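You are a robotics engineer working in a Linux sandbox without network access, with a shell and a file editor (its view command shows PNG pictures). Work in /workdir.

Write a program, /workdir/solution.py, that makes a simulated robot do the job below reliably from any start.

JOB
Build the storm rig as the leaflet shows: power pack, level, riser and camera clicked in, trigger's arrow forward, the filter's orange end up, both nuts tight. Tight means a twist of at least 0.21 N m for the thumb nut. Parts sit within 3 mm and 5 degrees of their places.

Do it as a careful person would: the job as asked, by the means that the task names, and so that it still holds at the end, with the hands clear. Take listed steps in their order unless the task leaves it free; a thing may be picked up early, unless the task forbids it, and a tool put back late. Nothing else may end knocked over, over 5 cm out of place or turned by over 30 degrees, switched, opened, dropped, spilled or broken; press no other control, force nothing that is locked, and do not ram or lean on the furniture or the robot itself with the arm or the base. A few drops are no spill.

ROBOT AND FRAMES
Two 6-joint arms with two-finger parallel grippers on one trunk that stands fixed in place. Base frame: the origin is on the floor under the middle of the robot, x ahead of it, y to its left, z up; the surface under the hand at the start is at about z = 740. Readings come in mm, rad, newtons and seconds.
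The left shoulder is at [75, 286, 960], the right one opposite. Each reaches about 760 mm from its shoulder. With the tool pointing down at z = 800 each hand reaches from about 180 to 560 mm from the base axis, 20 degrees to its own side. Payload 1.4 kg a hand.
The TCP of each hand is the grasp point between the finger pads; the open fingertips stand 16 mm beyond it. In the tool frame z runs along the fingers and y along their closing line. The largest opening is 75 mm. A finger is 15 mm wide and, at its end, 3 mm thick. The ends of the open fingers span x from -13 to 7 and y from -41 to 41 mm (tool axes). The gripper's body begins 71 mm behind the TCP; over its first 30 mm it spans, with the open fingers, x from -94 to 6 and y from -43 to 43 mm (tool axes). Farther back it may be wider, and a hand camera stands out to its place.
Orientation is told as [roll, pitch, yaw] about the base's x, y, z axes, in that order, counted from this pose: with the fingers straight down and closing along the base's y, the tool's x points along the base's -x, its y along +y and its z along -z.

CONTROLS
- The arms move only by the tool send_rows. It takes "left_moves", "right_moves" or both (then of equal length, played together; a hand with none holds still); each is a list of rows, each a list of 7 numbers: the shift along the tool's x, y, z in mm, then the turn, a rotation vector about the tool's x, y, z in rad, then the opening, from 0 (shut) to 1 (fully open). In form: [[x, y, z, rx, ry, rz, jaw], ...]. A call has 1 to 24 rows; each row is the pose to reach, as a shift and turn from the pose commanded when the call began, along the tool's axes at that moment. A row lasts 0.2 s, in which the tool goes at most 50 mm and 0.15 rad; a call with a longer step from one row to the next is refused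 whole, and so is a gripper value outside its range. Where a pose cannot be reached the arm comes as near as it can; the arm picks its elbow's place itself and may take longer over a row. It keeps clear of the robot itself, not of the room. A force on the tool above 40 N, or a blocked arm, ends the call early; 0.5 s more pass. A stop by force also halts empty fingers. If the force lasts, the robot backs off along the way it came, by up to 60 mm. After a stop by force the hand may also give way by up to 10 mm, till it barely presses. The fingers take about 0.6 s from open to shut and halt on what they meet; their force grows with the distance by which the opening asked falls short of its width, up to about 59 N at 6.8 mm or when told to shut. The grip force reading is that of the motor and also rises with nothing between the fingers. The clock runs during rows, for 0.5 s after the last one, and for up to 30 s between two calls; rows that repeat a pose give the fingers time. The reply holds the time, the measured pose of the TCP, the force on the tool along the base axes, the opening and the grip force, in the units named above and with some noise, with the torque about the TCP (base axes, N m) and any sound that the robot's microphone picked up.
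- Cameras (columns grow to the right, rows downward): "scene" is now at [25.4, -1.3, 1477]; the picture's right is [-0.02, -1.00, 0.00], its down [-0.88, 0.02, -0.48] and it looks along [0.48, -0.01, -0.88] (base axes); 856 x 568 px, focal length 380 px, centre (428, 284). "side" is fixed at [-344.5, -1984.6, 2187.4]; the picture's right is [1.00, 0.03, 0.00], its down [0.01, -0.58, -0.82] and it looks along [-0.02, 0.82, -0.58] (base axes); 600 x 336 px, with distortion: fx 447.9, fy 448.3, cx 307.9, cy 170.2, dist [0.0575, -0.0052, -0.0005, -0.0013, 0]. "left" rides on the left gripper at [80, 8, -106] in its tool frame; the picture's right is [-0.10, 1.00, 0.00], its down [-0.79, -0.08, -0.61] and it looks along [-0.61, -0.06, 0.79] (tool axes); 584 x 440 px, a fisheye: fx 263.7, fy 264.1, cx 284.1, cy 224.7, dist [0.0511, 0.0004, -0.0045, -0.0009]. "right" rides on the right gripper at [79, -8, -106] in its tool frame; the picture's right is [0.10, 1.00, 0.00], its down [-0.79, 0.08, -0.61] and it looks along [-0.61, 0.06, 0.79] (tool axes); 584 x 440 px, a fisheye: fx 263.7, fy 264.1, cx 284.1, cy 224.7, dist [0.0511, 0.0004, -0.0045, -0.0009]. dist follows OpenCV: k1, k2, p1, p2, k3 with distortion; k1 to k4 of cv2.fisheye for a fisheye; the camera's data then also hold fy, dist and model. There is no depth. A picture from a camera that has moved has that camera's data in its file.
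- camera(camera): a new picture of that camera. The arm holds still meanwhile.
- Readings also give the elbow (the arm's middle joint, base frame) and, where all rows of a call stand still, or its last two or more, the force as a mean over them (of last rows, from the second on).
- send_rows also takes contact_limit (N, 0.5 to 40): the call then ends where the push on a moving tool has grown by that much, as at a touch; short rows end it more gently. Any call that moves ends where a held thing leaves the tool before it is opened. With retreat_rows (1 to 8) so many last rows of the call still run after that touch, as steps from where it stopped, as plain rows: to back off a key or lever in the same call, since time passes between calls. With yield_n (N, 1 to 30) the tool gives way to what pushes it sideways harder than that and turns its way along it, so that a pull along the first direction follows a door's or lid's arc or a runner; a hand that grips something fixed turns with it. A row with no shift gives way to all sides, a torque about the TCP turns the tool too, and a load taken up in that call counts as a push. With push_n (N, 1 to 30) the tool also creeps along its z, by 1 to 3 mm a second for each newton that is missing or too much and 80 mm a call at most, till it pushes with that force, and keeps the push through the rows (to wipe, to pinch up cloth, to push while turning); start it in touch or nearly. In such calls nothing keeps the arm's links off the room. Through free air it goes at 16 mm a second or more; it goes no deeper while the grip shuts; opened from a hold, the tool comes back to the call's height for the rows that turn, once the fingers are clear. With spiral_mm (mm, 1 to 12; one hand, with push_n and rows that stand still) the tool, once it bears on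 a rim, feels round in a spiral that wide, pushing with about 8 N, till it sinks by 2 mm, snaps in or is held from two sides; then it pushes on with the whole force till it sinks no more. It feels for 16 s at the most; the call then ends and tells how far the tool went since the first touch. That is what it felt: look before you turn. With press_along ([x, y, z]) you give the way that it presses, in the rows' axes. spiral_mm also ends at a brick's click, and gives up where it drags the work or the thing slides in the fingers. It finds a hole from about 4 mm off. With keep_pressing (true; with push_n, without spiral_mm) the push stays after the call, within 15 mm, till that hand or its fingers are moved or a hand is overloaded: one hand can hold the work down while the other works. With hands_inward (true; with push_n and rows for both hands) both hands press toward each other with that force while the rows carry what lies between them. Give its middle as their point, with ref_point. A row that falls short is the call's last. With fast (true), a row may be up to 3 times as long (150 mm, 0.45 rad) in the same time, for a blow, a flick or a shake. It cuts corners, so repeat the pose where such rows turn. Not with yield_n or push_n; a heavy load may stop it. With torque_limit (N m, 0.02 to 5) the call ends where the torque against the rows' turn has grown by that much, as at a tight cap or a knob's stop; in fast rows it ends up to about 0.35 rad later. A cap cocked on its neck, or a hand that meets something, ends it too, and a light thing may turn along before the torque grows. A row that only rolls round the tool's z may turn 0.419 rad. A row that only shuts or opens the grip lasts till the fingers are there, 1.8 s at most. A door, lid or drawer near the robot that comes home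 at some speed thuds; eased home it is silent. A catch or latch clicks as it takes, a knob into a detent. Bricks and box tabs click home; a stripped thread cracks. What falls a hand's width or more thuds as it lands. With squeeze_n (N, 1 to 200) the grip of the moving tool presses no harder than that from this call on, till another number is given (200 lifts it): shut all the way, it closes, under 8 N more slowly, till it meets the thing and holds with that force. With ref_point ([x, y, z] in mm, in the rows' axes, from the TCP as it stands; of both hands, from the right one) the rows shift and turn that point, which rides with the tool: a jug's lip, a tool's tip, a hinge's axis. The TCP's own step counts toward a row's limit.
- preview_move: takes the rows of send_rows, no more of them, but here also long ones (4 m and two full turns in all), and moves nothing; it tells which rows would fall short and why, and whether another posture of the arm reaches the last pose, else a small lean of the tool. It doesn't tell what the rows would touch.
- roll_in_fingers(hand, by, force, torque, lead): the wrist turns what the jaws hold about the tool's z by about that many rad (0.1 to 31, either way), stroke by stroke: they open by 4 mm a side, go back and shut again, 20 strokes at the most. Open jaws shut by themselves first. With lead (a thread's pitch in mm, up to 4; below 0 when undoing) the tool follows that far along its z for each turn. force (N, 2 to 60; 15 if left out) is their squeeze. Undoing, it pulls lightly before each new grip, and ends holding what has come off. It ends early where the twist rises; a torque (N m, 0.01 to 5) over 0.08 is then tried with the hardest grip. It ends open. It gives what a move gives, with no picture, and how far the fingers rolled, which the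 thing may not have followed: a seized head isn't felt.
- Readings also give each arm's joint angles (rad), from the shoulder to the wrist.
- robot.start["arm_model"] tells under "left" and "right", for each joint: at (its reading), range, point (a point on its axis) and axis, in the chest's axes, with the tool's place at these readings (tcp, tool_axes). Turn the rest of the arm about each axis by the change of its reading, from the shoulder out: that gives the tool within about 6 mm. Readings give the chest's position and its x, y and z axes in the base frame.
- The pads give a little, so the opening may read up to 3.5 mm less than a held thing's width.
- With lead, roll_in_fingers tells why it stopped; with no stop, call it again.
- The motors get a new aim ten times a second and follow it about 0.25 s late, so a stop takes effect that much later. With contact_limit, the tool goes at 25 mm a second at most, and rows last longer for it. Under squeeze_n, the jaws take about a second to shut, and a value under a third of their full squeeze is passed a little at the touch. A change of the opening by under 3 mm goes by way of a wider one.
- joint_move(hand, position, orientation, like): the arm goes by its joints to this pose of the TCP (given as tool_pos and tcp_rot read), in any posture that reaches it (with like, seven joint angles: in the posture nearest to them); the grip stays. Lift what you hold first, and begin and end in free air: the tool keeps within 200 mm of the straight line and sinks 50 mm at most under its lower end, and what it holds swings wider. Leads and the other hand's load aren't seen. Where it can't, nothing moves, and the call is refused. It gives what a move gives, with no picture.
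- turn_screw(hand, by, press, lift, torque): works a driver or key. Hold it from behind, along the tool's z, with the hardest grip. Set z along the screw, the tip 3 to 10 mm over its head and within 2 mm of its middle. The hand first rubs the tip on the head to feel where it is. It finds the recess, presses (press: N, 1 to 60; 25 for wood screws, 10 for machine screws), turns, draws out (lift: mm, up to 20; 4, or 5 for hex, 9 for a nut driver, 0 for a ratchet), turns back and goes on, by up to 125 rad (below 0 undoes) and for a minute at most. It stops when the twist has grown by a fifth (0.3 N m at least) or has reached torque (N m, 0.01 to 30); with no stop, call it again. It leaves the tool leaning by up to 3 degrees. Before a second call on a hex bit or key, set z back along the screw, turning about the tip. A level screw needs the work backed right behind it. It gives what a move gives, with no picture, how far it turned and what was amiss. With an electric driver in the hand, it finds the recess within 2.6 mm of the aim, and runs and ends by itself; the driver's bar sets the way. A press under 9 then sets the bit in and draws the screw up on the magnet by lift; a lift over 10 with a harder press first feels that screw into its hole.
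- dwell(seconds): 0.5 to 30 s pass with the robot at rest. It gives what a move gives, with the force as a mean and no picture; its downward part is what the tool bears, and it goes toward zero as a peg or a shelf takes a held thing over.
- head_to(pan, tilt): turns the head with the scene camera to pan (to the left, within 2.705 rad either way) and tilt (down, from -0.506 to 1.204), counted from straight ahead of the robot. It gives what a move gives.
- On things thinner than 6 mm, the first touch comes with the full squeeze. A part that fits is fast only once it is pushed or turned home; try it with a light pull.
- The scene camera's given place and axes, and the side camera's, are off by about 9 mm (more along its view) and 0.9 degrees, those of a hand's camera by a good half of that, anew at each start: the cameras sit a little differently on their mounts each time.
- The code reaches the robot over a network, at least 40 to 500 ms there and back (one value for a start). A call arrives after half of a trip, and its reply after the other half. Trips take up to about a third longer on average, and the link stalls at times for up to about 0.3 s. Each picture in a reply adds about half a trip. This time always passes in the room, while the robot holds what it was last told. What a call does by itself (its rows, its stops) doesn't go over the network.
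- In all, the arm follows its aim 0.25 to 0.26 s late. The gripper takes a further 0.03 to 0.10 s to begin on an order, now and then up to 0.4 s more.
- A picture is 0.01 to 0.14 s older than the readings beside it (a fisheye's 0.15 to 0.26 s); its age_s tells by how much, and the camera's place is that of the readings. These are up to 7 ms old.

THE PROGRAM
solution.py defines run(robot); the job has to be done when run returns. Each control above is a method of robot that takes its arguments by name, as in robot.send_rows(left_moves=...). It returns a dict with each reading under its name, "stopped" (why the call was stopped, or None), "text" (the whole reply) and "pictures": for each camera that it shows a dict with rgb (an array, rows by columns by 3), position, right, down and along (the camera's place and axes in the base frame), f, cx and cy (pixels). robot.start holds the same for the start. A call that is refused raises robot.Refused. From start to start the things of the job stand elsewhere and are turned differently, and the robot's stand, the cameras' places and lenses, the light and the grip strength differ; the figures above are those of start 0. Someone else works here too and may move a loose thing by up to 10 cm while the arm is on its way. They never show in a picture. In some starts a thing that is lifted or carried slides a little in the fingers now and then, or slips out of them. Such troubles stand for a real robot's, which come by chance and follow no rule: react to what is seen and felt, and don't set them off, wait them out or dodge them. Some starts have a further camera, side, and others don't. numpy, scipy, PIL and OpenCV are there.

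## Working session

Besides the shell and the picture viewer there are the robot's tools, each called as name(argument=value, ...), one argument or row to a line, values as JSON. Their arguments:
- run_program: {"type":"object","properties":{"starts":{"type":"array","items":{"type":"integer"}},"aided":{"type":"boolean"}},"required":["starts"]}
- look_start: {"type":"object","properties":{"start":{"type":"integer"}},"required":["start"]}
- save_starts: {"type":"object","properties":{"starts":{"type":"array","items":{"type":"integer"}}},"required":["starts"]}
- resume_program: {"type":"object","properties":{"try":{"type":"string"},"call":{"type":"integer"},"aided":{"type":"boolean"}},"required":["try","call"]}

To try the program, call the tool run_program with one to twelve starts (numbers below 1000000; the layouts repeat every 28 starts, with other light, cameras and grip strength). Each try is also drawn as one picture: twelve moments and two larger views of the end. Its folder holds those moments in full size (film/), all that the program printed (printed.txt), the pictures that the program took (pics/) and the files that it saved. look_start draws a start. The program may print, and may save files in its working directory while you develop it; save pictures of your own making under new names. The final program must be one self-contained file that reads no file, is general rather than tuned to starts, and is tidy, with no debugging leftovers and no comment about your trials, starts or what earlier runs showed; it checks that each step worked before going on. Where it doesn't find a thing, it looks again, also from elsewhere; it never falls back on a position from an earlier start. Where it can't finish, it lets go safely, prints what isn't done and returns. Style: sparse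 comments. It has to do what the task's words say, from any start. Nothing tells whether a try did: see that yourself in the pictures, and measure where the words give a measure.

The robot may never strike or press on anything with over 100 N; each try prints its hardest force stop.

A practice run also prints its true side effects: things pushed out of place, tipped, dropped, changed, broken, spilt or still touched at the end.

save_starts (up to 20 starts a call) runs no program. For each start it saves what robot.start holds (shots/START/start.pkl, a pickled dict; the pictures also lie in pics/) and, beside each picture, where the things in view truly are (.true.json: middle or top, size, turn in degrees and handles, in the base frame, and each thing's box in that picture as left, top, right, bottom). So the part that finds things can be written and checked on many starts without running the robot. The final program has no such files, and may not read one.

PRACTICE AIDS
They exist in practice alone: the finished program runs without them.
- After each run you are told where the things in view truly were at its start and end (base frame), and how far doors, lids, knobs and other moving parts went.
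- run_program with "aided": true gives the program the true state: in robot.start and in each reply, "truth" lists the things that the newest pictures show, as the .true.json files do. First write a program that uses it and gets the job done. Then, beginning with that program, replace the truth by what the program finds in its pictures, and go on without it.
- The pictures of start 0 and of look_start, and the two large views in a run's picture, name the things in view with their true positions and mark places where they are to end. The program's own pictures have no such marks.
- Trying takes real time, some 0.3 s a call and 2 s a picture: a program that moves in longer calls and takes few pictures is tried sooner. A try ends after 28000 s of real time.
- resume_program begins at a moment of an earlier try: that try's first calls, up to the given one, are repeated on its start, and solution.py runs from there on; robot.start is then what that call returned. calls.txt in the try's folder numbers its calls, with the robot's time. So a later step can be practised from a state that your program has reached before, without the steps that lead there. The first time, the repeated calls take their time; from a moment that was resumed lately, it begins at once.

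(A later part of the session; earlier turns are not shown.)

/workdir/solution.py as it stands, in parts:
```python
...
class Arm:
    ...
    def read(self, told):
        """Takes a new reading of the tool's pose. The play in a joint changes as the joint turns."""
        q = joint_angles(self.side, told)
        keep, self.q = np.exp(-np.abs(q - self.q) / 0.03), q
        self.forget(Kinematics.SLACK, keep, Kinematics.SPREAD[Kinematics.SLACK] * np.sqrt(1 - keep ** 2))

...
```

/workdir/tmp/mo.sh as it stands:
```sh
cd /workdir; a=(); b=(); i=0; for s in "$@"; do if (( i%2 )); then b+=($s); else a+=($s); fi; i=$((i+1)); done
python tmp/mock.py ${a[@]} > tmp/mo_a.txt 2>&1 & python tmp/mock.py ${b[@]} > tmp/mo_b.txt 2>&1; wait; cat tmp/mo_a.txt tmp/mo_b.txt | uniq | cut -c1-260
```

```bash
cd /workdir && cat tmp/x_main.py; cat mk.py; cat rec.py; python mk.py tmp/x_main.py; python -c "import ast;ast.parse(open('solution.py').read())"; wc solution.py; (bash tmp/mo.sh 0 1 2 3 4 5 6 7 8 9 10 11 12 13 14 15 16 17 18 19 20 21 22 23 24 25 26 27 > tmp/mo_all.txt 2>&1 &)
```

```text
def main(R): _run(R)
"""python mk.py [devfile] -> solution.py = src + recorder + devfile"""
import sys,glob
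s=''.join(open(f).read() for f in sorted(glob.glob('src/*.py'))).rstrip()+'\n'
if len(sys.argv)>1:
    s+=open('rec.py').read()+open(sys.argv[1]).read()
open('solution.py','w').write(s)


import sys, pickle, time, traceback, base64, zlib, io
np.set_printoptions(precision=1,suppress=True,linewidth=200)
class Rec:
    def __init__(s,robot): s.r=robot; s.start=robot.start; s.Refused=robot.Refused; s.log=[('start',{},s.strip(robot.start),0)]; s.t0=time.process_time(); s.last=robot.start; s.n=0
    def strip(s,r): return {**r,'pictures':{k:{a:b for a,b in p.items() if a!='rgb'} for k,p in r.get('pictures',{}).items()}}
    def __getattr__(s,name):
        def f(**kw):
            try: r=getattr(s.r,name)(**kw)
            except s.Refused as e: s.log.append((name,kw,{'refused':str(e)},time.process_time()-s.t0)); raise
            s.n+=1; s.log.append((name,kw,s.strip(r),time.process_time()-s.t0)); s.last={**s.last,**r}; return r
        return f
    def note(s,*a): s.log.append(('note',{},tuple(list(x) if isinstance(x,list) else x for x in a),time.process_time()-s.t0))
_run=run
def run(robot):
    R=Rec(robot); globals()['print']=lambda *a:R.note('PRINT',*a)
    try: main(R)
    except Exception: R.note('CRASH',traceback.format_exc()[-900:] if not isinstance(sys.exc_info()[1],Setback) else sys.exc_info()[1].args)
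    finally:
        del globals()['print']; pickle.dump(R.log,open('calls.pkl','wb'))
        print('cpu %.0f calls %d'%(time.process_time()-R.t0,R.n),[str(l[2])[:200] for l in R.log if l[0]=='note' and l[2][0] not in('mark','state')][-1:])
KINDS={k.name:k for k in (PLATE,LEVEL,PACK,WEIGHT,RISER,CAMERA,TRIGGER,HOLDER,DARK_FILTER,TALL_FILTER,POST,ROOF,NUT)}
ALLK={**KINDS,**{k.name:k for k in (FILTER_STAND,POST_STAND,LEAFLET)}}
class _P(pickle.Pickler):
    def persistent_id(s,o):
        if isinstance(o,Kind): return 'K'+o.name
        if isinstance(o,Shape): return 'S'+[n for n,k in ALLK.items() if k.shape is o][0]
        if type(o).__name__ in('Rec','Still','Mock'): return 'R'
        if isinstance(o,type) and o.__name__ in ('Seat','Builder','Belief','Arm','Frame','Thing','Kinematics','Grip','Way'): return 'C'+o.__name__
def freeze(E):
    f=io.BytesIO(); _P(f).dump(E); return zlib.compress(f.getvalue())
def thaw(b,R=None):
    u=pickle.Unpickler.__new__(_U); u.__init__(io.BytesIO(zlib.decompress(b))); u.R=R; return u.load()
class _U(pickle.Unpickler):
    def persistent_load(s,p): return s.R if p=='R' else ALLK[p[1:]] if p[0]=='K' else ALLK[p[1:]].shape if p[0]=='S' else globals()[p[1:]]
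Arm.aim=np.eye(4); Thing.fallen=False; Thing.misses=0; Thing.haunts=[]; Arm.failures=0
def _short(t): return t.kind.name.split()[-1][:4] if isinstance(t,Thing) else 'F'
if not hasattr(Eyes,'note'):
    Eyes.note=lambda s,*a: s.robot.note(*a) if hasattr(s.robot,'note') else None
    _fit0,_track0,_look0,_find0,_pic0=Eyes.fit,Eyes.track,Eyes.look,Eyes.find,Eyes.picture
    TR=[]
    def _fit(s,m,M,S,turns=None):
        f=_fit0(s,m,M,S,turns); sh=untwist(inv(M)@f.M); s.lastfit=f'{f.merit:.2f}/{sh@np.linalg.solve(S,sh):.0f}'; return f
    def _track(s,v,t,*a,**k):
        s.lastfit=''; x=_track0(s,v,t,*a,**k)
        if s.lastfit: TR.append({True:'',False:'!',None:'?'}[x]+_short(t)+s.lastfit)
        return x
    def _find(s,v,t,*a,**k):
        T=t.T; was=t.known; x=_find0(s,v,t,*a,**k)
        if x and was: TR.append(f'FOUND {_short(t)} {norm(T[:3,3]-t.T[:3,3]):.0f}mm {np.degrees(gap(T,t.T)[1]):.0f}deg')
        elif not was: TR.append(('+' if x else '-')+_short(t))
        return x
    def _pic(s,arm=None):
        if isinstance(s.robot,Rec): s.note('state',freeze(s))
        return _pic0(s,arm)
    def _wrap(f,tag):
        def g(s,*a,**k):
            TR.clear(); x=f(s,*a,**k); s.note(tag,' '.join(TR)); return x
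        return g
    Eyes.fit,Eyes.track,Eyes.find,Eyes.picture=_fit,_track,_find,_pic
    Eyes.look,Eyes.survey=_wrap(Eyes.look,'look'),_wrap(Eyes.survey,'survey')
    _do0=Builder.do_step
    def _do(s,step):
        if isinstance(s.robot,Rec): s.note('mark',step,s.robot.n,freeze(s))
        return _do0(s,step)
    Builder.do_step=_do
    Skills.see_held=_wrap(Skills.see_held,'held')
def from_truth(E,truth,sd=6):
    T={}
    for t in truth: T.setdefault(t['name'],[]).append(t)
    for th in E.things:
        k=th.kind
        if k in IN_STANDS:
            ms=[t for kk,_ in IN_STANDS[k] for t in T.get(kk.name,[])]
            if ms: th.reset(None,standing(*np.mean([m['centre'][:2] for m in ms],0),-PI/2),on_table(sd,.05)); th.known=True
        elif th.parent is None and T.get(k.name):
            t=T[k.name].pop(); th.reset(None,standing(*t['centre'][:2],np.radians(t['yaw']))@pose(-k.shape.middle*(1,1,0)),on_table(sd,.05)); th.known=True
  2797  17349 141853 solution.py
```

run_program(
  starts=[0,2,4,5,6,8,9,10,11,12,13,14],
  aided=true,
)

```text
start 0: the program ran to its end; ended at 11 s after 3 calls; force stops 0; side effects: none; picture: runs/027_start0/film.png
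truly, at the start (base frame, mm): ground plate middle [381.0, -42.0, 760.0], turned -95.0 degrees; lightning trigger middle [240.0, -184.0, 755.0], turned 68.0 degrees; filter holder middle [346.0, -419.0, 781.0], turned -78.0 degrees; square dark filter middle [414.0, -430.0, 782.0], turned -90.0 degrees; tall graduated filter middle [455.0, -430.0, 795.0], turned -90.0 degrees; round weight middle [693.0, 200.0, 748.0], turned -71.0 degrees; round weight middle [562.0, -13.0, 748.0], turned 179.0 degrees; roof post middle [505.0, 370.0, 847.0], turned -90.0 degrees; roof post middle [505.0, 300.0, 847.0], turned -90.0 degrees; rain roof middle [352.0, 261.0, 752.0], turned -88.0 degrees; camera riser middle [569.0, -380.0, 766.0], turned 99.0 degrees; power pack middle [575.0, -196.0, 760.0], turned -81.0 degrees; bubble level middle [235.0, -101.0, 750.0], turned -37.0 degrees; silver camera middle [446.0, -267.0, 788.0], turned 100.0 degrees; thumb nut middle [501.0, 212.0, 747.0], turned 5.0 degrees; thumb nut middle [238.0, 5.0, 747.0], turned -110.0 degrees
truly, at the end (base frame, mm): ground plate middle [381.0, -42.0, 760.0], turned -95.0 degrees; lightning trigger middle [240.0, -184.0, 755.0], turned 68.0 degrees; filter holder middle [346.0, -419.0, 781.0], turned -78.0 degrees; square dark filter middle [414.0, -430.0, 782.0], turned -90.0 degrees; tall graduated filter middle [455.0, -430.0, 795.0], turned -90.0 degrees; round weight middle [693.0, 200.0, 748.0], turned -71.0 degrees; round weight middle [562.0, -13.0, 748.0], turned 179.0 degrees; roof post middle [505.0, 370.0, 847.0], turned -90.0 degrees; roof post middle [505.0, 300.0, 847.0], turned -90.0 degrees; rain roof middle [352.0, 261.0, 752.0], turned -88.0 degrees; camera riser middle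 [569.0, -380.0, 766.0], turned 99.0 degrees; power pack middle [575.0, -196.0, 760.0], turned -81.0 degrees; bubble level middle [235.0, -101.0, 750.0], turned -37.0 degrees; silver camera middle [446.0, -267.0, 788.0], turned 100.0 degrees; thumb nut middle [501.0, 212.0, 747.0], turned 5.0 degrees; thumb nut middle [238.0, 5.0, 747.0], turned -110.0 degrees
cpu 13 calls 3 ['(\'CRASH\', \'   def main(R): _run(R)\\n                 ~~~~^^^\\n  File "solution.py", line 2713, in run\\n    builder.build()\\n    ~~~~~~~~~~~~~^^\\n  File "solution.py", line 2686, in build\\n    self.per']

start 2: the program ran to its end; ended at 11 s after 3 calls; force stops 0; side effects: none; picture: runs/027_start2/film.png
truly, at the start (base frame, mm): ground plate middle [451.0, -119.0, 760.0], turned -92.0 degrees; lightning trigger middle [565.0, -499.0, 755.0], turned -53.0 degrees; filter holder middle [300.0, -514.0, 781.0], turned -95.0 degrees; square dark filter middle [464.0, -480.0, 782.0], turned -90.0 degrees; tall graduated filter middle [505.0, -480.0, 795.0], turned -90.0 degrees; round weight middle [623.0, 327.0, 748.0], turned -108.0 degrees; round weight middle [578.0, 85.0, 748.0], turned -102.0 degrees; roof post middle [555.0, 320.0, 847.0], turned -90.0 degrees; roof post middle [555.0, 250.0, 847.0], turned -90.0 degrees; rain roof middle [404.0, 210.0, 752.0], turned -60.0 degrees; camera riser middle [386.0, -382.0, 766.0], turned -160.0 degrees; power pack middle [644.0, -52.0, 760.0], turned 130.0 degrees; bubble level middle [316.0, -249.0, 750.0], turned -36.0 degrees; silver camera middle [603.0, -372.0, 788.0], turned -178.0 degrees; thumb nut middle [298.0, -189.0, 747.0], turned -122.0 degrees; thumb nut middle [251.0, -42.0, 747.0],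 turned -95.0 degrees
truly, at the end (base frame, mm): ground plate middle [451.0, -119.0, 760.0], turned -92.0 degrees; lightning trigger middle [565.0, -499.0, 755.0], turned -53.0 degrees; filter holder middle [300.0, -514.0, 781.0], turned -95.0 degrees; square dark filter middle [464.0, -480.0, 782.0], turned -90.0 degrees; tall graduated filter middle [505.0, -480.0, 795.0], turned -90.0 degrees; round weight middle [623.0, 327.0, 748.0], turned -108.0 degrees; round weight middle [578.0, 85.0, 748.0], turned -102.0 degrees; roof post middle [555.0, 320.0, 847.0], turned -90.0 degrees; roof post middle [555.0, 250.0, 847.0], turned -90.0 degrees; rain roof middle [404.0, 210.0, 752.0], turned -60.0 degrees; camera riser middle [386.0, -382.0, 766.0], turned -160.0 degrees; power pack middle [644.0, -52.0, 760.0], turned 130.0 degrees; bubble level middle [316.0, -249.0, 750.0], turned -36.0 degrees; silver camera middle [603.0, -372.0, 788.0], turned -178.0 degrees; thumb nut middle [298.0, -189.0, 747.0], turned -122.0 degrees; thumb nut middle [251.0, -42.0, 747.0], turned -95.0 degrees
cpu 21 calls 3 ['(\'CRASH\', \'   def main(R): _run(R)\\n                 ~~~~^^^\\n  File "solution.py", line 2713, in run\\n    builder.build()\\n    ~~~~~~~~~~~~~^^\\n  File "solution.py", line 2686, in build\\n    self.per']

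start 4: the program ran to its end; ended at 11 s after 3 calls; force stops 0; side effects: none; picture: runs/027_start4/film.png
truly, at the start (base frame, mm): ground plate middle [421.0, -38.0, 760.0], turned -91.0 degrees; lightning trigger middle [536.0, -469.0, 755.0], turned -86.0 degrees; filter holder middle [293.0, -495.0, 781.0], turned 84.0 degrees; square dark filter middle [414.0, -430.0, 782.0], turned -90.0 degrees; tall graduated filter middle [455.0, -430.0, 795.0], turned -90.0 degrees; round weight middle [642.0, 254.0, 748.0], turned 2.0 degrees; round weight middle [598.0, 72.0, 748.0], turned 15.0 degrees; roof post middle [505.0, 370.0, 847.0], turned -90.0 degrees; roof post middle [505.0, 300.0, 847.0], turned -90.0 degrees; rain roof middle [345.0, 228.0, 752.0], turned -162.0 degrees; camera riser middle [365.0, -282.0, 766.0], turned 7.0 degrees; power pack middle [594.0, -152.0, 760.0], turned -178.0 degrees; bubble level middle [265.0, -35.0, 750.0], turned 102.0 degrees; silver camera middle [495.0, -298.0, 788.0], turned -71.0 degrees; thumb nut middle [259.0, 22.0, 747.0], turned -121.0 degrees; thumb nut middle [585.0, -39.0, 747.0], turned -63.0 degrees
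truly, at the end (base frame, mm): ground plate middle [421.0, -38.0, 760.0], turned -91.0 degrees; lightning trigger middle [536.0, -469.0, 755.0], turned -86.0 degrees; filter holder middle [293.0, -495.0, 781.0], turned 84.0 degrees; square dark filter middle [414.0, -430.0, 782.0], turned -90.0 degrees; tall graduated filter middle [455.0, -430.0, 795.0], turned -90.0 degrees; round weight middle [642.0, 254.0, 748.0], turned 2.0 degrees; round weight middle [598.0, 72.0, 748.0], turned 15.0 degrees; roof post middle [505.0, 370.0, 847.0], turned -90.0 degrees; roof post middle [505.0, 300.0, 847.0], turned -90.0 degrees; rain roof middle [345.0, 228.0, 752.0], turned -162.0 degrees; camera riser middle [365.0, -282.0, 766.0], turned 7.0 degrees; power pack middle [594.0, -152.0, 760.0], turned -178.0 degrees; bubble level middle [265.0, -35.0, 750.0], turned 102.0 degrees; silver camera middle [495.0, -298.0, 788.0], turned -71.0 degrees; thumb nut middle [259.0, 22.0, 747.0], turned -121.0 degrees; thumb nut middle [585.0, -39.0, 747.0], turned -63.0 degrees
cpu 18 calls 3 ['(\'CRASH\', \'   def main(R): _run(R)\\n                 ~~~~^^^\\n  File "solution.py", line 2713, in run\\n    builder.build()\\n    ~~~~~~~~~~~~~^^\\n  File "solution.py", line 2686, in build\\n    self.per']

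start 5: the program ran to its end; ended at 12 s after 4 calls; force stops 0; side effects: none; picture: runs/027_start5/film.png
truly, at the start (base frame, mm): ground plate middle [454.0, -249.0, 760.0], turned -95.0 degrees; lightning trigger middle [308.0, -651.0, 755.0], turned -29.0 degrees; filter holder middle [272.0, -530.0, 781.0], turned 121.0 degrees; square dark filter middle [414.0, -630.0, 782.0], turned -90.0 degrees; tall graduated filter middle [455.0, -630.0, 795.0], turned -90.0 degrees; round weight middle [608.0, 113.0, 748.0], turned -40.0 degrees; round weight middle [624.0, -55.0, 748.0], turned -34.0 degrees; roof post middle [505.0, 170.0, 847.0], turned -90.0 degrees; roof post middle [505.0, 100.0, 847.0], turned -90.0 degrees; rain roof middle [353.0, 130.0, 752.0], turned 62.0 degrees; camera riser middle [378.0, -461.0, 766.0], turned -130.0 degrees; power pack middle [277.0, -224.0, 760.0], turned 174.0 degrees; bubble level middle [247.0, -675.0, 750.0], turned -88.0 degrees; silver camera middle [516.0, -485.0, 788.0], turned 61.0 degrees; thumb nut middle [249.0, -162.0, 747.0], turned -153.0 degrees; thumb nut middle [302.0, -348.0, 747.0], turned 137.0 degrees
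truly, at the end (base frame, mm): ground plate middle [454.0, -249.0, 760.0], turned -95.0 degrees; lightning trigger middle [308.0, -651.0, 755.0], turned -29.0 degrees; filter holder middle [272.0, -530.0, 781.0], turned 121.0 degrees; square dark filter middle [414.0, -630.0, 782.0], turned -90.0 degrees; tall graduated filter middle [455.0, -630.0, 795.0], turned -90.0 degrees; round weight middle [608.0, 113.0, 748.0], turned -40.0 degrees; round weight middle [624.0, -55.0, 748.0], turned -34.0 degrees; roof post middle [505.0, 170.0, 847.0], turned -90.0 degrees; roof post middle [505.0, 100.0, 847.0], turned -90.0 degrees; rain roof middle [353.0, 130.0, 752.0], turned 62.0 degrees; camera riser middle [378.0, -461.0, 766.0], turned -130.0 degrees; power pack middle [277.0, -224.0, 760.0], turned 174.0 degrees; bubble level middle [247.0, -675.0, 750.0], turned -88.0 degrees; silver camera middle [516.0, -485.0, 788.0], turned 61.0 degrees; thumb nut middle [249.0, -162.0, 747.0], turned -153.0 degrees; thumb nut middle [302.0, -348.0, 747.0], turned 137.0 degrees
cpu 17 calls 4 ['(\'CRASH\', \'   def main(R): _run(R)\\n                 ~~~~^^^\\n  File "solution.py", line 2713, in run\\n    builder.build()\\n    ~~~~~~~~~~~~~^^\\n  File "solution.py", line 2686, in build\\n    self.per']

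start 6: the program ran to its end; ended at 10 s after 3 calls; force stops 0; side effects: none; picture: runs/027_start6/film.png
truly, at the start (base frame, mm): ground plate middle [518.0, -23.0, 760.0], turned -115.0 degrees; lightning trigger middle [330.0, -255.0, 755.0], turned 34.0 degrees; filter holder middle [552.0, -481.0, 781.0], turned 0.0 degrees; square dark filter middle [464.0, -380.0, 782.0], turned -90.0 degrees; tall graduated filter middle [505.0, -380.0, 795.0], turned -90.0 degrees; round weight middle [669.0, 264.0, 748.0], turned 43.0 degrees; round weight middle [674.0, 426.0, 748.0], turned 68.0 degrees; roof post middle [555.0, 420.0, 847.0], turned -90.0 degrees; roof post middle [555.0, 350.0, 847.0], turned -90.0 degrees; rain roof middle [413.0, 362.0, 752.0], turned -72.0 degrees; camera riser middle [324.0, -351.0, 766.0], turned -84.0 degrees; power pack middle [593.0, -345.0, 760.0], turned 106.0 degrees; bubble level middle [332.0, -119.0, 750.0], turned 54.0 degrees; silver camera middle [460.0, -259.0, 788.0], turned 9.0 degrees; thumb nut middle [324.0, -174.0, 747.0], turned -109.0 degrees; thumb nut middle [350.0, -11.0, 747.0], turned 38.0 degrees
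truly, at the end (base frame, mm): ground plate middle [518.0, -23.0, 760.0], turned -115.0 degrees; lightning trigger middle [330.0, -255.0, 755.0], turned 34.0 degrees; filter holder middle [552.0, -481.0, 781.0], turned 0.0 degrees; square dark filter middle [464.0, -380.0, 782.0], turned -90.0 degrees; tall graduated filter middle [505.0, -380.0, 795.0], turned -90.0 degrees; round weight middle [669.0, 264.0, 748.0], turned 43.0 degrees; round weight middle [674.0, 426.0, 748.0], turned 68.0 degrees; roof post middle [555.0, 420.0, 847.0], turned -90.0 degrees; roof post middle [555.0, 350.0, 847.0], turned -90.0 degrees; rain roof middle [413.0, 362.0, 752.0], turned -72.0 degrees; camera riser middle [324.0, -351.0, 766.0], turned -84.0 degrees; power pack middle [593.0, -345.0, 760.0], turned 106.0 degrees; bubble level middle [332.0, -119.0, 750.0], turned 54.0 degrees; silver camera middle [460.0, -259.0, 788.0], turned 9.0 degrees; thumb nut middle [324.0, -174.0, 747.0], turned -109.0 degrees; thumb nut middle [350.0, -11.0, 747.0], turned 38.0 degrees
cpu 19 calls 3 ['(\'CRASH\', \'   def main(R): _run(R)\\n                 ~~~~^^^\\n  File "solution.py", line 2713, in run\\n    builder.build()\\n    ~~~~~~~~~~~~~^^\\n  File "solution.py", line 2686, in build\\n    self.per']

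start 8: the program ran to its end; ended at 10 s after 3 calls; force stops 0; side effects: none; picture: runs/027_start8/film.png
truly, at the start (base frame, mm): ground plate middle [355.0, -50.0, 760.0], turned -90.0 degrees; lightning trigger middle [503.0, -526.0, 755.0], turned -151.0 degrees; filter holder middle [301.0, -458.0, 781.0], turned -92.0 degrees; square dark filter middle [364.0, -430.0, 782.0], turned -90.0 degrees; tall graduated filter middle [405.0, -430.0, 795.0], turned -90.0 degrees; round weight middle [546.0, 243.0, 748.0], turned -28.0 degrees; round weight middle [360.0, 150.0, 748.0], turned 81.0 degrees; roof post middle [455.0, 370.0, 847.0], turned -90.0 degrees; roof post middle [455.0, 300.0, 847.0], turned -90.0 degrees; rain roof middle [279.0, 349.0, 752.0], turned -87.0 degrees; camera riser middle [258.0, -271.0, 766.0], turned -44.0 degrees; power pack middle [518.0, -301.0, 760.0], turned 100.0 degrees; bubble level middle [195.0, -58.0, 750.0], turned 150.0 degrees; silver camera middle [400.0, -279.0, 788.0], turned 26.0 degrees; thumb nut middle [217.0, 51.0, 747.0], turned 173.0 degrees; thumb nut middle [481.0, 42.0, 747.0], turned 0.0 degrees
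truly, at the end (base frame, mm): ground plate middle [355.0, -50.0, 760.0], turned -90.0 degrees; lightning trigger middle [503.0, -526.0, 755.0], turned -151.0 degrees; filter holder middle [301.0, -458.0, 781.0], turned -92.0 degrees; square dark filter middle [364.0, -430.0, 782.0], turned -90.0 degrees; tall graduated filter middle [405.0, -430.0, 795.0], turned -90.0 degrees; round weight middle [546.0, 243.0, 748.0], turned -28.0 degrees; round weight middle [360.0, 150.0, 748.0], turned 81.0 degrees; roof post middle [455.0, 370.0, 847.0], turned -90.0 degrees; roof post middle [455.0, 300.0, 847.0], turned -90.0 degrees; rain roof middle [279.0, 349.0, 752.0], turned -87.0 degrees; camera riser middle [258.0, -271.0, 766.0], turned -44.0 degrees; power pack middle [518.0, -301.0, 760.0], turned 100.0 degrees; bubble level middle [195.0, -58.0, 750.0], turned 150.0 degrees; silver camera middle [400.0, -279.0, 788.0], turned 26.0 degrees; thumb nut middle [217.0, 51.0, 747.0], turned 173.0 degrees; thumb nut middle [481.0, 42.0, 747.0], turned 0.0 degrees
cpu 17 calls 3 ['(\'CRASH\', \'   def main(R): _run(R)\\n                 ~~~~^^^\\n  File "solution.py", line 2713, in run\\n    builder.build()\\n    ~~~~~~~~~~~~~^^\\n  File "solution.py", line 2686, in build\\n    self.per']

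start 9: the program ran to its end; ended at 10 s after 3 calls; force stops 0; side effects: none; picture: runs/027_start9/film.png
truly, at the start (base frame, mm): ground plate middle [394.0, -48.0, 760.0], turned -87.0 degrees; lightning trigger middle [290.0, -456.0, 755.0], turned 101.0 degrees; filter holder middle [395.0, -249.0, 781.0], turned -62.0 degrees; square dark filter middle [414.0, -430.0, 782.0], turned -90.0 degrees; tall graduated filter middle [455.0, -430.0, 795.0], turned -90.0 degrees; round weight middle [550.0, 181.0, 748.0], turned -66.0 degrees; round weight middle [576.0, 73.0, 748.0], turned 86.0 degrees; roof post middle [505.0, 370.0, 847.0], turned -90.0 degrees; roof post middle [505.0, 300.0, 847.0], turned -90.0 degrees; rain roof middle [344.0, 285.0, 752.0], turned -71.0 degrees; camera riser middle [305.0, -271.0, 766.0], turned -102.0 degrees; power pack middle [563.0, -9.0, 760.0], turned 36.0 degrees; bubble level middle [244.0, -90.0, 750.0], turned 90.0 degrees; silver camera middle [510.0, -285.0, 788.0], turned 103.0 degrees; thumb nut middle [585.0, -89.0, 747.0], turned 78.0 degrees; thumb nut middle [235.0, -14.0, 747.0], turned 97.0 degrees
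truly, at the end (base frame, mm): ground plate middle [394.0, -48.0, 760.0], turned -87.0 degrees; lightning trigger middle [290.0, -456.0, 755.0], turned 101.0 degrees; filter holder middle [395.0, -249.0, 781.0], turned -62.0 degrees; square dark filter middle [414.0, -430.0, 782.0], turned -90.0 degrees; tall graduated filter middle [455.0, -430.0, 795.0], turned -90.0 degrees; round weight middle [550.0, 181.0, 748.0], turned -66.0 degrees; round weight middle [576.0, 73.0, 748.0], turned 86.0 degrees; roof post middle [505.0, 370.0, 847.0], turned -90.0 degrees; roof post middle [505.0, 300.0, 847.0], turned -90.0 degrees; rain roof middle [344.0, 285.0, 752.0], turned -71.0 degrees; camera riser middle [305.0, -271.0, 766.0], turned -102.0 degrees; power pack middle [563.0, -9.0, 760.0], turned 36.0 degrees; bubble level middle [244.0, -90.0, 750.0], turned 90.0 degrees; silver camera middle [510.0, -285.0, 788.0], turned 103.0 degrees; thumb nut middle [585.0, -89.0, 747.0], turned 78.0 degrees; thumb nut middle [235.0, -14.0, 747.0], turned 97.0 degrees
cpu 13 calls 3 ['(\'CRASH\', \'   def main(R): _run(R)\\n                 ~~~~^^^\\n  File "solution.py", line 2713, in run\\n    builder.build()\\n    ~~~~~~~~~~~~~^^\\n  File "solution.py", line 2686, in build\\n    self.per']

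start 10: the program ran to its end; ended at 12 s after 4 calls; force stops 0; side effects: none; picture: runs/027_start10/film.png
truly, at the start (base frame, mm): ground plate middle [450.0, -172.0, 760.0], turned -90.0 degrees; lightning trigger middle [637.0, -494.0, 755.0], turned -112.0 degrees; filter holder middle [591.0, -399.0, 781.0], turned -132.0 degrees; square dark filter middle [464.0, -530.0, 782.0], turned -90.0 degrees; tall graduated filter middle [505.0, -530.0, 795.0], turned -90.0 degrees; round weight middle [614.0, -18.0, 748.0], turned -15.0 degrees; round weight middle [626.0, -125.0, 748.0], turned 110.0 degrees; roof post middle [555.0, 270.0, 847.0], turned -90.0 degrees; roof post middle [555.0, 200.0, 847.0], turned -90.0 degrees; rain roof middle [416.0, 103.0, 752.0], turned -88.0 degrees; camera riser middle [318.0, -539.0, 766.0], turned 9.0 degrees; power pack middle [599.0, -221.0, 760.0], turned -104.0 degrees; bubble level middle [258.0, -9.0, 750.0], turned 87.0 degrees; silver camera middle [372.0, -394.0, 788.0], turned 128.0 degrees; thumb nut middle [310.0, -212.0, 747.0], turned -13.0 degrees; thumb nut middle [282.0, -145.0, 747.0], turned -145.0 degrees
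truly, at the end (base frame, mm): ground plate middle [450.0, -172.0, 760.0], turned -90.0 degrees; lightning trigger middle [637.0, -494.0, 755.0], turned -112.0 degrees; filter holder middle [591.0, -399.0, 781.0], turned -132.0 degrees; square dark filter middle [464.0, -530.0, 782.0], turned -90.0 degrees; tall graduated filter middle [505.0, -530.0, 795.0], turned -90.0 degrees; round weight middle [614.0, -18.0, 748.0], turned -15.0 degrees; round weight middle [626.0, -125.0, 748.0], turned 110.0 degrees; roof post middle [555.0, 270.0, 847.0], turned -90.0 degrees; roof post middle [555.0, 200.0, 847.0], turned -90.0 degrees; rain roof middle [416.0, 103.0, 752.0], turned -88.0 degrees; camera riser middle [318.0, -539.0, 766.0], turned 9.0 degrees; power pack middle [599.0, -221.0, 760.0], turned -104.0 degrees; bubble level middle [258.0, -9.0, 750.0], turned 87.0 degrees; silver camera middle [372.0, -394.0, 788.0], turned 128.0 degrees; thumb nut middle [310.0, -212.0, 747.0], turned -13.0 degrees; thumb nut middle [282.0, -145.0, 747.0], turned -145.0 degrees
cpu 20 calls 4 ['(\'CRASH\', \'   def main(R): _run(R)\\n                 ~~~~^^^\\n  File "solution.py", line 2713, in run\\n    builder.build()\\n    ~~~~~~~~~~~~~^^\\n  File "solution.py", line 2686, in build\\n    self.per']

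start 11: the program ran to its end; ended at 11 s after 3 calls; force stops 0; side effects: none; picture: runs/027_start11/film.png
truly, at the start (base frame, mm): ground plate middle [421.0, -90.0, 760.0], turned -87.0 degrees; lightning trigger middle [276.0, -405.0, 755.0], turned 147.0 degrees; filter holder middle [322.0, -495.0, 781.0], turned -55.0 degrees; square dark filter middle [414.0, -480.0, 782.0], turned -90.0 degrees; tall graduated filter middle [455.0, -480.0, 795.0], turned -90.0 degrees; round weight middle [621.0, 128.0, 748.0], turned -52.0 degrees; round weight middle [474.0, 126.0, 748.0], turned 139.0 degrees; roof post middle [505.0, 320.0, 847.0], turned -90.0 degrees; roof post middle [505.0, 250.0, 847.0], turned -90.0 degrees; rain roof middle [357.0, 314.0, 752.0], turned 104.0 degrees; camera riser middle [270.0, -299.0, 766.0], turned 57.0 degrees; power pack middle [574.0, -88.0, 760.0], turned 175.0 degrees; bubble level middle [627.0, -244.0, 750.0], turned -145.0 degrees; silver camera middle [408.0, -327.0, 788.0], turned 42.0 degrees; thumb nut middle [273.0, 28.0, 747.0], turned -113.0 degrees; thumb nut middle [268.0, -133.0, 747.0], turned 70.0 degrees
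truly, at the end (base frame, mm): ground plate middle [421.0, -90.0, 760.0], turned -87.0 degrees; lightning trigger middle [276.0, -405.0, 755.0], turned 147.0 degrees; filter holder middle [322.0, -495.0, 781.0], turned -55.0 degrees; square dark filter middle [414.0, -480.0, 782.0], turned -90.0 degrees; tall graduated filter middle [455.0, -480.0, 795.0], turned -90.0 degrees; round weight middle [621.0, 128.0, 748.0], turned -52.0 degrees; round weight middle [474.0, 126.0, 748.0], turned 139.0 degrees; roof post middle [505.0, 320.0, 847.0], turned -90.0 degrees; roof post middle [505.0, 250.0, 847.0], turned -90.0 degrees; rain roof middle [357.0, 314.0, 752.0], turned 104.0 degrees; camera riser middle [270.0, -299.0, 766.0], turned 57.0 degrees; power pack middle [574.0, -88.0, 760.0], turned 175.0 degrees; bubble level middle [627.0, -244.0, 750.0], turned -145.0 degrees; silver camera middle [408.0, -327.0, 788.0], turned 42.0 degrees; thumb nut middle [273.0, 28.0, 747.0], turned -113.0 degrees; thumb nut middle [268.0, -133.0, 747.0], turned 70.0 degrees
cpu 20 calls 3 ['(\'CRASH\', \'   def main(R): _run(R)\\n                 ~~~~^^^\\n  File "solution.py", line 2713, in run\\n    builder.build()\\n    ~~~~~~~~~~~~~^^\\n  File "solution.py", line 2686, in build\\n    self.per']

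start 12: the program ran to its end; ended at 11 s after 3 calls; force stops 0; side effects: none; picture: runs/027_start12/film.png
truly, at the start (base frame, mm): ground plate middle [417.0, -122.0, 760.0], turned -85.0 degrees; lightning trigger middle [625.0, -403.0, 755.0], turned 44.0 degrees; filter holder middle [264.0, -500.0, 781.0], turned 108.0 degrees; square dark filter middle [414.0, -530.0, 782.0], turned -90.0 degrees; tall graduated filter middle [455.0, -530.0, 795.0], turned -90.0 degrees; round weight middle [579.0, 44.0, 748.0], turned -25.0 degrees; round weight middle [628.0, 241.0, 748.0], turned -12.0 degrees; roof post middle [505.0, 270.0, 847.0], turned -90.0 degrees; roof post middle [505.0, 200.0, 847.0], turned -90.0 degrees; rain roof middle [338.0, 182.0, 752.0], turned -111.0 degrees; camera riser middle [308.0, -364.0, 766.0], turned 115.0 degrees; power pack middle [605.0, -158.0, 760.0], turned 100.0 degrees; bubble level middle [228.0, -302.0, 750.0], turned 53.0 degrees; silver camera middle [460.0, -356.0, 788.0], turned 129.0 degrees; thumb nut middle [243.0, -57.0, 747.0], turned -138.0 degrees; thumb nut middle [255.0, -181.0, 747.0], turned -135.0 degrees
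truly, at the end (base frame, mm): ground plate middle [417.0, -122.0, 760.0], turned -85.0 degrees; lightning trigger middle [625.0, -403.0, 755.0], turned 44.0 degrees; filter holder middle [264.0, -500.0, 781.0], turned 108.0 degrees; square dark filter middle [414.0, -530.0, 782.0], turned -90.0 degrees; tall graduated filter middle [455.0, -530.0, 795.0], turned -90.0 degrees; round weight middle [579.0, 44.0, 748.0], turned -25.0 degrees; round weight middle [628.0, 241.0, 748.0], turned -12.0 degrees; roof post middle [505.0, 270.0, 847.0], turned -90.0 degrees; roof post middle [505.0, 200.0, 847.0], turned -90.0 degrees; rain roof middle [338.0, 182.0, 752.0], turned -111.0 degrees; camera riser middle [308.0, -364.0, 766.0], turned 115.0 degrees; power pack middle [605.0, -158.0, 760.0], turned 100.0 degrees; bubble level middle [228.0, -302.0, 750.0], turned 53.0 degrees; silver camera middle [460.0, -356.0, 788.0], turned 129.0 degrees; thumb nut middle [243.0, -57.0, 747.0], turned -138.0 degrees; thumb nut middle [255.0, -181.0, 747.0], turned -135.0 degrees
cpu 16 calls 3 ['(\'CRASH\', \'   def main(R): _run(R)\\n                 ~~~~^^^\\n  File "solution.py", line 2713, in run\\n    builder.build()\\n    ~~~~~~~~~~~~~^^\\n  File "solution.py", line 2686, in build\\n    self.per']

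start 13: the program ran to its end; ended at 12 s after 4 calls; force stops 0; side effects: none; picture: runs/027_start13/film.png
truly, at the start (base frame, mm): ground plate middle [451.0, -112.0, 760.0], turned -91.0 degrees; lightning trigger middle [365.0, -369.0, 755.0], turned -58.0 degrees; filter holder middle [389.0, -455.0, 781.0], turned -139.0 degrees; square dark filter middle [464.0, -480.0, 782.0], turned -90.0 degrees; tall graduated filter middle [505.0, -480.0, 795.0], turned -90.0 degrees; round weight middle [407.0, 414.0, 748.0], turned 121.0 degrees; round weight middle [624.0, -47.0, 748.0], turned -72.0 degrees; roof post middle [555.0, 320.0, 847.0], turned -90.0 degrees; roof post middle [555.0, 250.0, 847.0], turned -90.0 degrees; rain roof middle [377.0, 155.0, 752.0], turned -10.0 degrees; camera riser middle [307.0, -270.0, 766.0], turned -114.0 degrees; power pack middle [625.0, -363.0, 760.0], turned -27.0 degrees; bubble level middle [348.0, -531.0, 750.0], turned -22.0 degrees; silver camera middle [482.0, -331.0, 788.0], turned -102.0 degrees; thumb nut middle [325.0, -95.0, 747.0], turned 170.0 degrees; thumb nut middle [281.0, -394.0, 747.0], turned -18.0 degrees
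truly, at the end (base frame, mm): ground plate middle [451.0, -112.0, 760.0], turned -91.0 degrees; lightning trigger middle [365.0, -369.0, 755.0], turned -58.0 degrees; filter holder middle [389.0, -455.0, 781.0], turned -139.0 degrees; square dark filter middle [464.0, -480.0, 782.0], turned -90.0 degrees; tall graduated filter middle [505.0, -480.0, 795.0], turned -90.0 degrees; round weight middle [407.0, 414.0, 748.0], turned 121.0 degrees; round weight middle [624.0, -47.0, 748.0], turned -72.0 degrees; roof post middle [555.0, 320.0, 847.0], turned -90.0 degrees; roof post middle [555.0, 250.0, 847.0], turned -90.0 degrees; rain roof middle [377.0, 155.0, 752.0], turned -10.0 degrees; camera riser middle [307.0, -270.0, 766.0], turned -114.0 degrees; power pack middle [625.0, -363.0, 760.0], turned -27.0 degrees; bubble level middle [348.0, -531.0, 750.0], turned -22.0 degrees; silver camera middle [482.0, -331.0, 788.0], turned -102.0 degrees; thumb nut middle [325.0, -95.0, 747.0], turned 170.0 degrees; thumb nut middle [281.0, -394.0, 747.0], turned -18.0 degrees
cpu 22 calls 4 ['(\'CRASH\', \'   def main(R): _run(R)\\n                 ~~~~^^^\\n  File "solution.py", line 2713, in run\\n    builder.build()\\n    ~~~~~~~~~~~~~^^\\n  File "solution.py", line 2686, in build\\n    self.per']

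start 14: the program ran to its end; ended at 11 s after 3 calls; force stops 0; side effects: none; picture: runs/027_start14/film.png
truly, at the start (base frame, mm): ground plate middle [456.0, -131.0, 760.0], turned -93.0 degrees; lightning trigger middle [302.0, -371.0, 755.0], turned 46.0 degrees; filter holder middle [423.0, -609.0, 781.0], turned -17.0 degrees; square dark filter middle [464.0, -530.0, 782.0], turned -90.0 degrees; tall graduated filter middle [505.0, -530.0, 795.0], turned -90.0 degrees; round weight middle [672.0, 289.0, 748.0], turned 141.0 degrees; round weight middle [727.0, 177.0, 748.0], turned -172.0 degrees; roof post middle [555.0, 270.0, 847.0], turned -90.0 degrees; roof post middle [555.0, 200.0, 847.0], turned -90.0 degrees; rain roof middle [388.0, 281.0, 752.0], turned 10.0 degrees; camera riser middle [363.0, -502.0, 766.0], turned -120.0 degrees; power pack middle [618.0, -87.0, 760.0], turned 63.0 degrees; bubble level middle [288.0, -250.0, 750.0], turned -106.0 degrees; silver camera middle [452.0, -387.0, 788.0], turned 177.0 degrees; thumb nut middle [404.0, 134.0, 747.0], turned -25.0 degrees; thumb nut middle [287.0, -193.0, 747.0], turned -179.0 degrees
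truly, at the end (base frame, mm): ground plate middle [456.0, -131.0, 760.0], turned -93.0 degrees; lightning trigger middle [302.0, -371.0, 755.0], turned 46.0 degrees; filter holder middle [423.0, -609.0, 781.0], turned -17.0 degrees; square dark filter middle [464.0, -530.0, 782.0], turned -90.0 degrees; tall graduated filter middle [505.0, -530.0, 795.0], turned -90.0 degrees; round weight middle [672.0, 289.0, 748.0], turned 141.0 degrees; round weight middle [727.0, 177.0, 748.0], turned -172.0 degrees; roof post middle [555.0, 270.0, 847.0], turned -90.0 degrees; roof post middle [555.0, 200.0, 847.0], turned -90.0 degrees; rain roof middle [388.0, 281.0, 752.0], turned 10.0 degrees; camera riser middle [363.0, -502.0, 766.0], turned -120.0 degrees; power pack middle [618.0, -87.0, 760.0], turned 63.0 degrees; bubble level middle [288.0, -250.0, 750.0], turned -106.0 degrees; silver camera middle [452.0, -387.0, 788.0], turned 177.0 degrees; thumb nut middle [404.0, 134.0, 747.0], turned -25.0 degrees; thumb nut middle [287.0, -193.0, 747.0], turned -179.0 degrees
cpu 15 calls 3 ['(\'CRASH\', \'   def main(R): _run(R)\\n                 ~~~~^^^\\n  File "solution.py", line 2713, in run\\n    builder.build()\\n    ~~~~~~~~~~~~~^^\\n  File "solution.py", line 2686, in build\\n    self.per']
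```

```bash
cd /workdir && cat show.py; python show.py '027_start0' 1 | tail -30; cat dev.py
```

```text
"""python show.py RUNGLOB [level] [from call] [to call]: 0 notes, 1 + looks, 2 + contact calls, 3 all"""
import sys,glob,pickle,numpy as np,re
np.set_printoptions(precision=1,suppress=True,linewidth=200)
lv=int(sys.argv[2]) if len(sys.argv)>2 else 0; a=int(sys.argv[3]) if len(sys.argv)>3 else 0; b=int(sys.argv[4]) if len(sys.argv)>4 else 1e9
def fm(x): return f'{x:.1f}' if isinstance(x,float) else re.sub(r' +',' ',str(x)).replace('[ ','[')
for d in sorted(glob.glob('/workdir/runs/'+sys.argv[1])):
    print('==',d.split('/')[-1]); L=pickle.load(open(d+'/calls.pkl','rb')); n=L[0][2].get('offset',0)-1
    for name,kw,r,t in L:
        if name!='note' and 'refused' not in r: n+=1
        if not a<=n<=b: continue
        if name=='note':
            if r[0] in('state','mark') or r[0] in('look','survey','held') and lv<1: continue
            print(n,*map(fm,r))
        elif 'refused' in r: print(n,'REFUSED',r['refused'][:200])
        elif name not in('camera','start'):
            opt={k:v for k,v in kw.items() if not k.endswith('_moves') and k!='press_along'}; h='left' if 'left_moves' in kw or kw.get('hand')=='left' else 'right'
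            extra=[l for l in r['text'].split('\n') if not re.match(r'(left|right)[_ ]|clock|chest|head pan',l)]
            if lv>=3 or lv>=2 and opt or r['stopped'] and lv>=1 or 'heard' in r:
                print(n,h[0],len(kw.get(h+'_moves',[])),opt or '',fm(np.array(r[h+'_tool_pos'])),'F',fm(np.array(r[h+'_wrist_force']).round()),'w',r[h+'_grip_width'],' '.join(extra)[:260])
== 027_start0
3 survey +plat +roof +leaf +rise +nut +nut +leve +trig +stan +came +stan +pack +weig +weig +hold
3 CRASH  def main(R): _run(R)
 ~~~~^^^
 File "solution.py", line 2713, in run
 builder.build()
 ~~~~~~~~~~~~~^^
 File "solution.py", line 2686, in build
 self.persist(self.tour)
 ~~~~~~~~~~~~^^^^^^^^^^^
 File "solution.py", line 2677, in persist
 action(*arguments)
 ~~~~~~^^^^^^^^^^^^
 File "solution.py", line 2376, in tour
 self.visit([arm], self.middle(self.plate), (260, 340))
 ~~~~~~~~~~^^^^^^^^^^^^^^^^^^^^^^^^^^^^^^^^^^^^^^^^^^^^
 File "solution.py", line 2358, in visit
 options = [(arm, q) for arm in arms for q in self.viewpoints(arm, point, distances)[:30 if eyes else 6]]
 ~~~~~~~~~~~~~~~^^^^^^^^^^^^^^^^^^^^^^^
 File "solution.py", line 1978, in viewpoints
 hidden = (distances(layout, sight, 0) < 5).any(1)
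 ~~~~~~~~~^^^^^^^^^^^^^^^^^^
TypeError: 'tuple' object is not callable

import os
os.environ['OMP_NUM_THREADS']=os.environ['OPENBLAS_NUM_THREADS']='1'
import sys,glob,pickle,json,time
from PIL import Image
for _f in sorted(glob.glob('/workdir/src/*.py')): exec(compile(open(_f).read(),_f,'exec'))
cv2.setNumThreads(1)
np.set_printoptions(precision=2,suppress=True,linewidth=200)
def logs(pat):
    out=[]
    for f in sorted(glob.glob(f'/workdir/runs/{pat}/log.pkl')):
        for tag,c,r in pickle.load(open(f,'rb')): out.append((f.split('/')[-2],tag,c,r))
    return out
def sheet(ims,cols,name='/workdir/tmp/m.png'):
    ims=list(ims); h=max(i.shape[0] for i in ims); w=max(i.shape[1] for i in ims)
    ims=[np.pad(i,((0,h-i.shape[0]),(0,w-i.shape[1]),(0,0))) for i in ims]
    while len(ims)%cols: ims.append(np.zeros_like(ims[0]))
    Image.fromarray(np.vstack([np.hstack(ims[i:i+cols]) for i in range(0,len(ims),cols)])).save(name)
PAL=[(255,0,255),(0,255,255),(0,255,0),(255,0,0)]
def zoom(view,c,span,n=500,draw=(),gamma=.7,label=None):
    """virtual camera on point c (camera frame); draw = list of uv arrays"""
    a=unit(c); D=np.linalg.norm(c); u=unit(-EX+a[0]*a) if view.fisheye is not None else unit(EX-a[0]*a); v=np.cross(a,u); s=(np.arange(n)-n/2)*span/n
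    uv=view.project(c+s[None,:,None]*u+s[:,None,None]*v).astype(np.float32)
    im=cv2.remap(view.raw,uv,None,cv2.INTER_CUBIC); im=(255*np.clip(im/255,0,1)**gamma).astype(np.uint8)
    for k,pts in enumerate(draw):
        if not len(pts): continue
        d=view.rays(pts); d=d*(D/(d@a))[:,None]; xy=np.c_[d@u,d@v]*n/span+n/2
        for x,y in xy:
            if 0<=x<n and 0<=y<n: cv2.circle(im,(int(x*16),int(y*16)),14,PAL[k%4],-1,cv2.LINE_AA,4)
    if label is not None: cv2.putText(im,str(label),(3,16),0,.55,(255,0,0),2)
    return im
def overlay(E,view,k=1.,label=None,crop=None):
    im=cv2.resize(np.clip(view.rgb*170,0,255).astype(np.uint8),None,fx=k,fy=k,interpolation=cv2.INTER_CUBIC)
    for t in E.present():
        m=Match(view,[(t.shape,np.eye(4))],E.scene(view,[t])); M=inv(view.camera.T)@t.T
        e=m.edges(M,m.nearby(M),int(np.clip(m.size(M)*2.5*k,15,250)))
        for x,y in (e.uv+.5)*k-.5: cv2.circle(im,(int(x*16),int(y*16)),9,PAL[0],-1,cv2.LINE_AA,4)
    if crop: im=np.ascontiguousarray(im[int(crop[1]*k):int(crop[3]*k),int(crop[0]*k):int(crop[2]*k)])
    if label is not None: cv2.putText(im,str(label),(3,16),0,.55,(255,0,0),2)
    return im
def truth_of(s):
    T={}
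    for f in sorted(glob.glob(f'/workdir/shots/{s%28}/pics/*.true.json')):
        for t in json.load(open(f))['things']: T[(t['name'],tuple(t['centre']))]=t
    return list(T.values())
def errors(E,truth):
    out={}
    for i,t in enumerate(E.things):
        ts=[u for u in truth if u['name']==t.kind.name]
        if t not in E.present(): out[t]=None; continue
        if not ts: continue
        c=apply(t.T,t.shape.middle); u=min(ts,key=lambda u:norm(np.array(u['centre'])-c))
        out[t]=np.r_[c-u['centre'],0 if t.kind.round else np.degrees(wrap(yaw_of(t.T)-np.radians(u['yaw']),t.kind.period))]
    return out
def short(t): return t.kind.name.split()[-1][:4]
class Still:
    def __init__(s,start): s.start=start
def calls(run):
    d=glob.glob(f'/workdir/runs/{run}')[-1]; L=pickle.load(open(d+'/calls.pkl','rb')); n=L[0][2].get('offset',0)
    F={c:sorted(glob.glob(f'{d}/pics/*_{c}.png'),key=lambda f:int(f.split('/')[-1].split('_')[0])) for c in ('left','right','scene','side')}
    for name,kw,r,t in L:
        if name=='note': continue
        r['no']=n
        for c,p in r.get('pictures',{}).items(): p['file']=F[c].pop(0) if F.get(c) else None
        n+=1
    return L
def pic(p): return {**p,'rgb':np.array(Image.open(p['file']).convert('RGB'))}
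exec(open('/workdir/rec.py').read()); np.set_printoptions(precision=2)
def start_of(L): return {**L[0][2],'pictures':{k:pic(p) for k,p in L[0][2]['pictures'].items()}}
def shots_of(E,L):
    for name,kw,r,t in L[1:]:
        if name=='note' or 'refused' in r: continue
        if 'left_tool_pos' in r: E.take(r)
        for c,p in r['pictures'].items():
            yield {a.name:a for a in E.arms}.get(c),pic(p),r
RUNS14=[f'014_start{s}' for s in (30,31,32,34,35,36,45,47,50,52,54,55)]
def moment(run,n):
    """state just before picture call n, the view, and the arm"""
    L=calls(run); k=-1; state=None
    for name,kw,r,t in L:
        if name=='note':
            if r[0]=='state': state=r[1]
        elif 'refused' not in r and r['no']==n:
            E=thaw(state,Still(None)); c=kw['camera']; arm={a.name:a for a in E.arms}.get(c); p=pic(r['pictures'][c])
            E.picture=lambda a=None:E.view(p,arm); return E,arm,r
def closeup(E,v,t,span=None,n=400,label=None,things=None):
    M=inv(v.camera.T)@t.T; d=[]
    for u in things or [t]:
        m=Match(v,[(u.shape,np.eye(4))],E.scene(v,[u])); N=inv(v.camera.T)@u.T; d.append(m.edges(N,m.nearby(N),300).uv)
    return zoom(v,apply(M,t.shape.middle),span or 2.6*t.shape.reach,n,d,label=label)
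def kind(E,k): return [t for t in E.things if t.kind is k]
```

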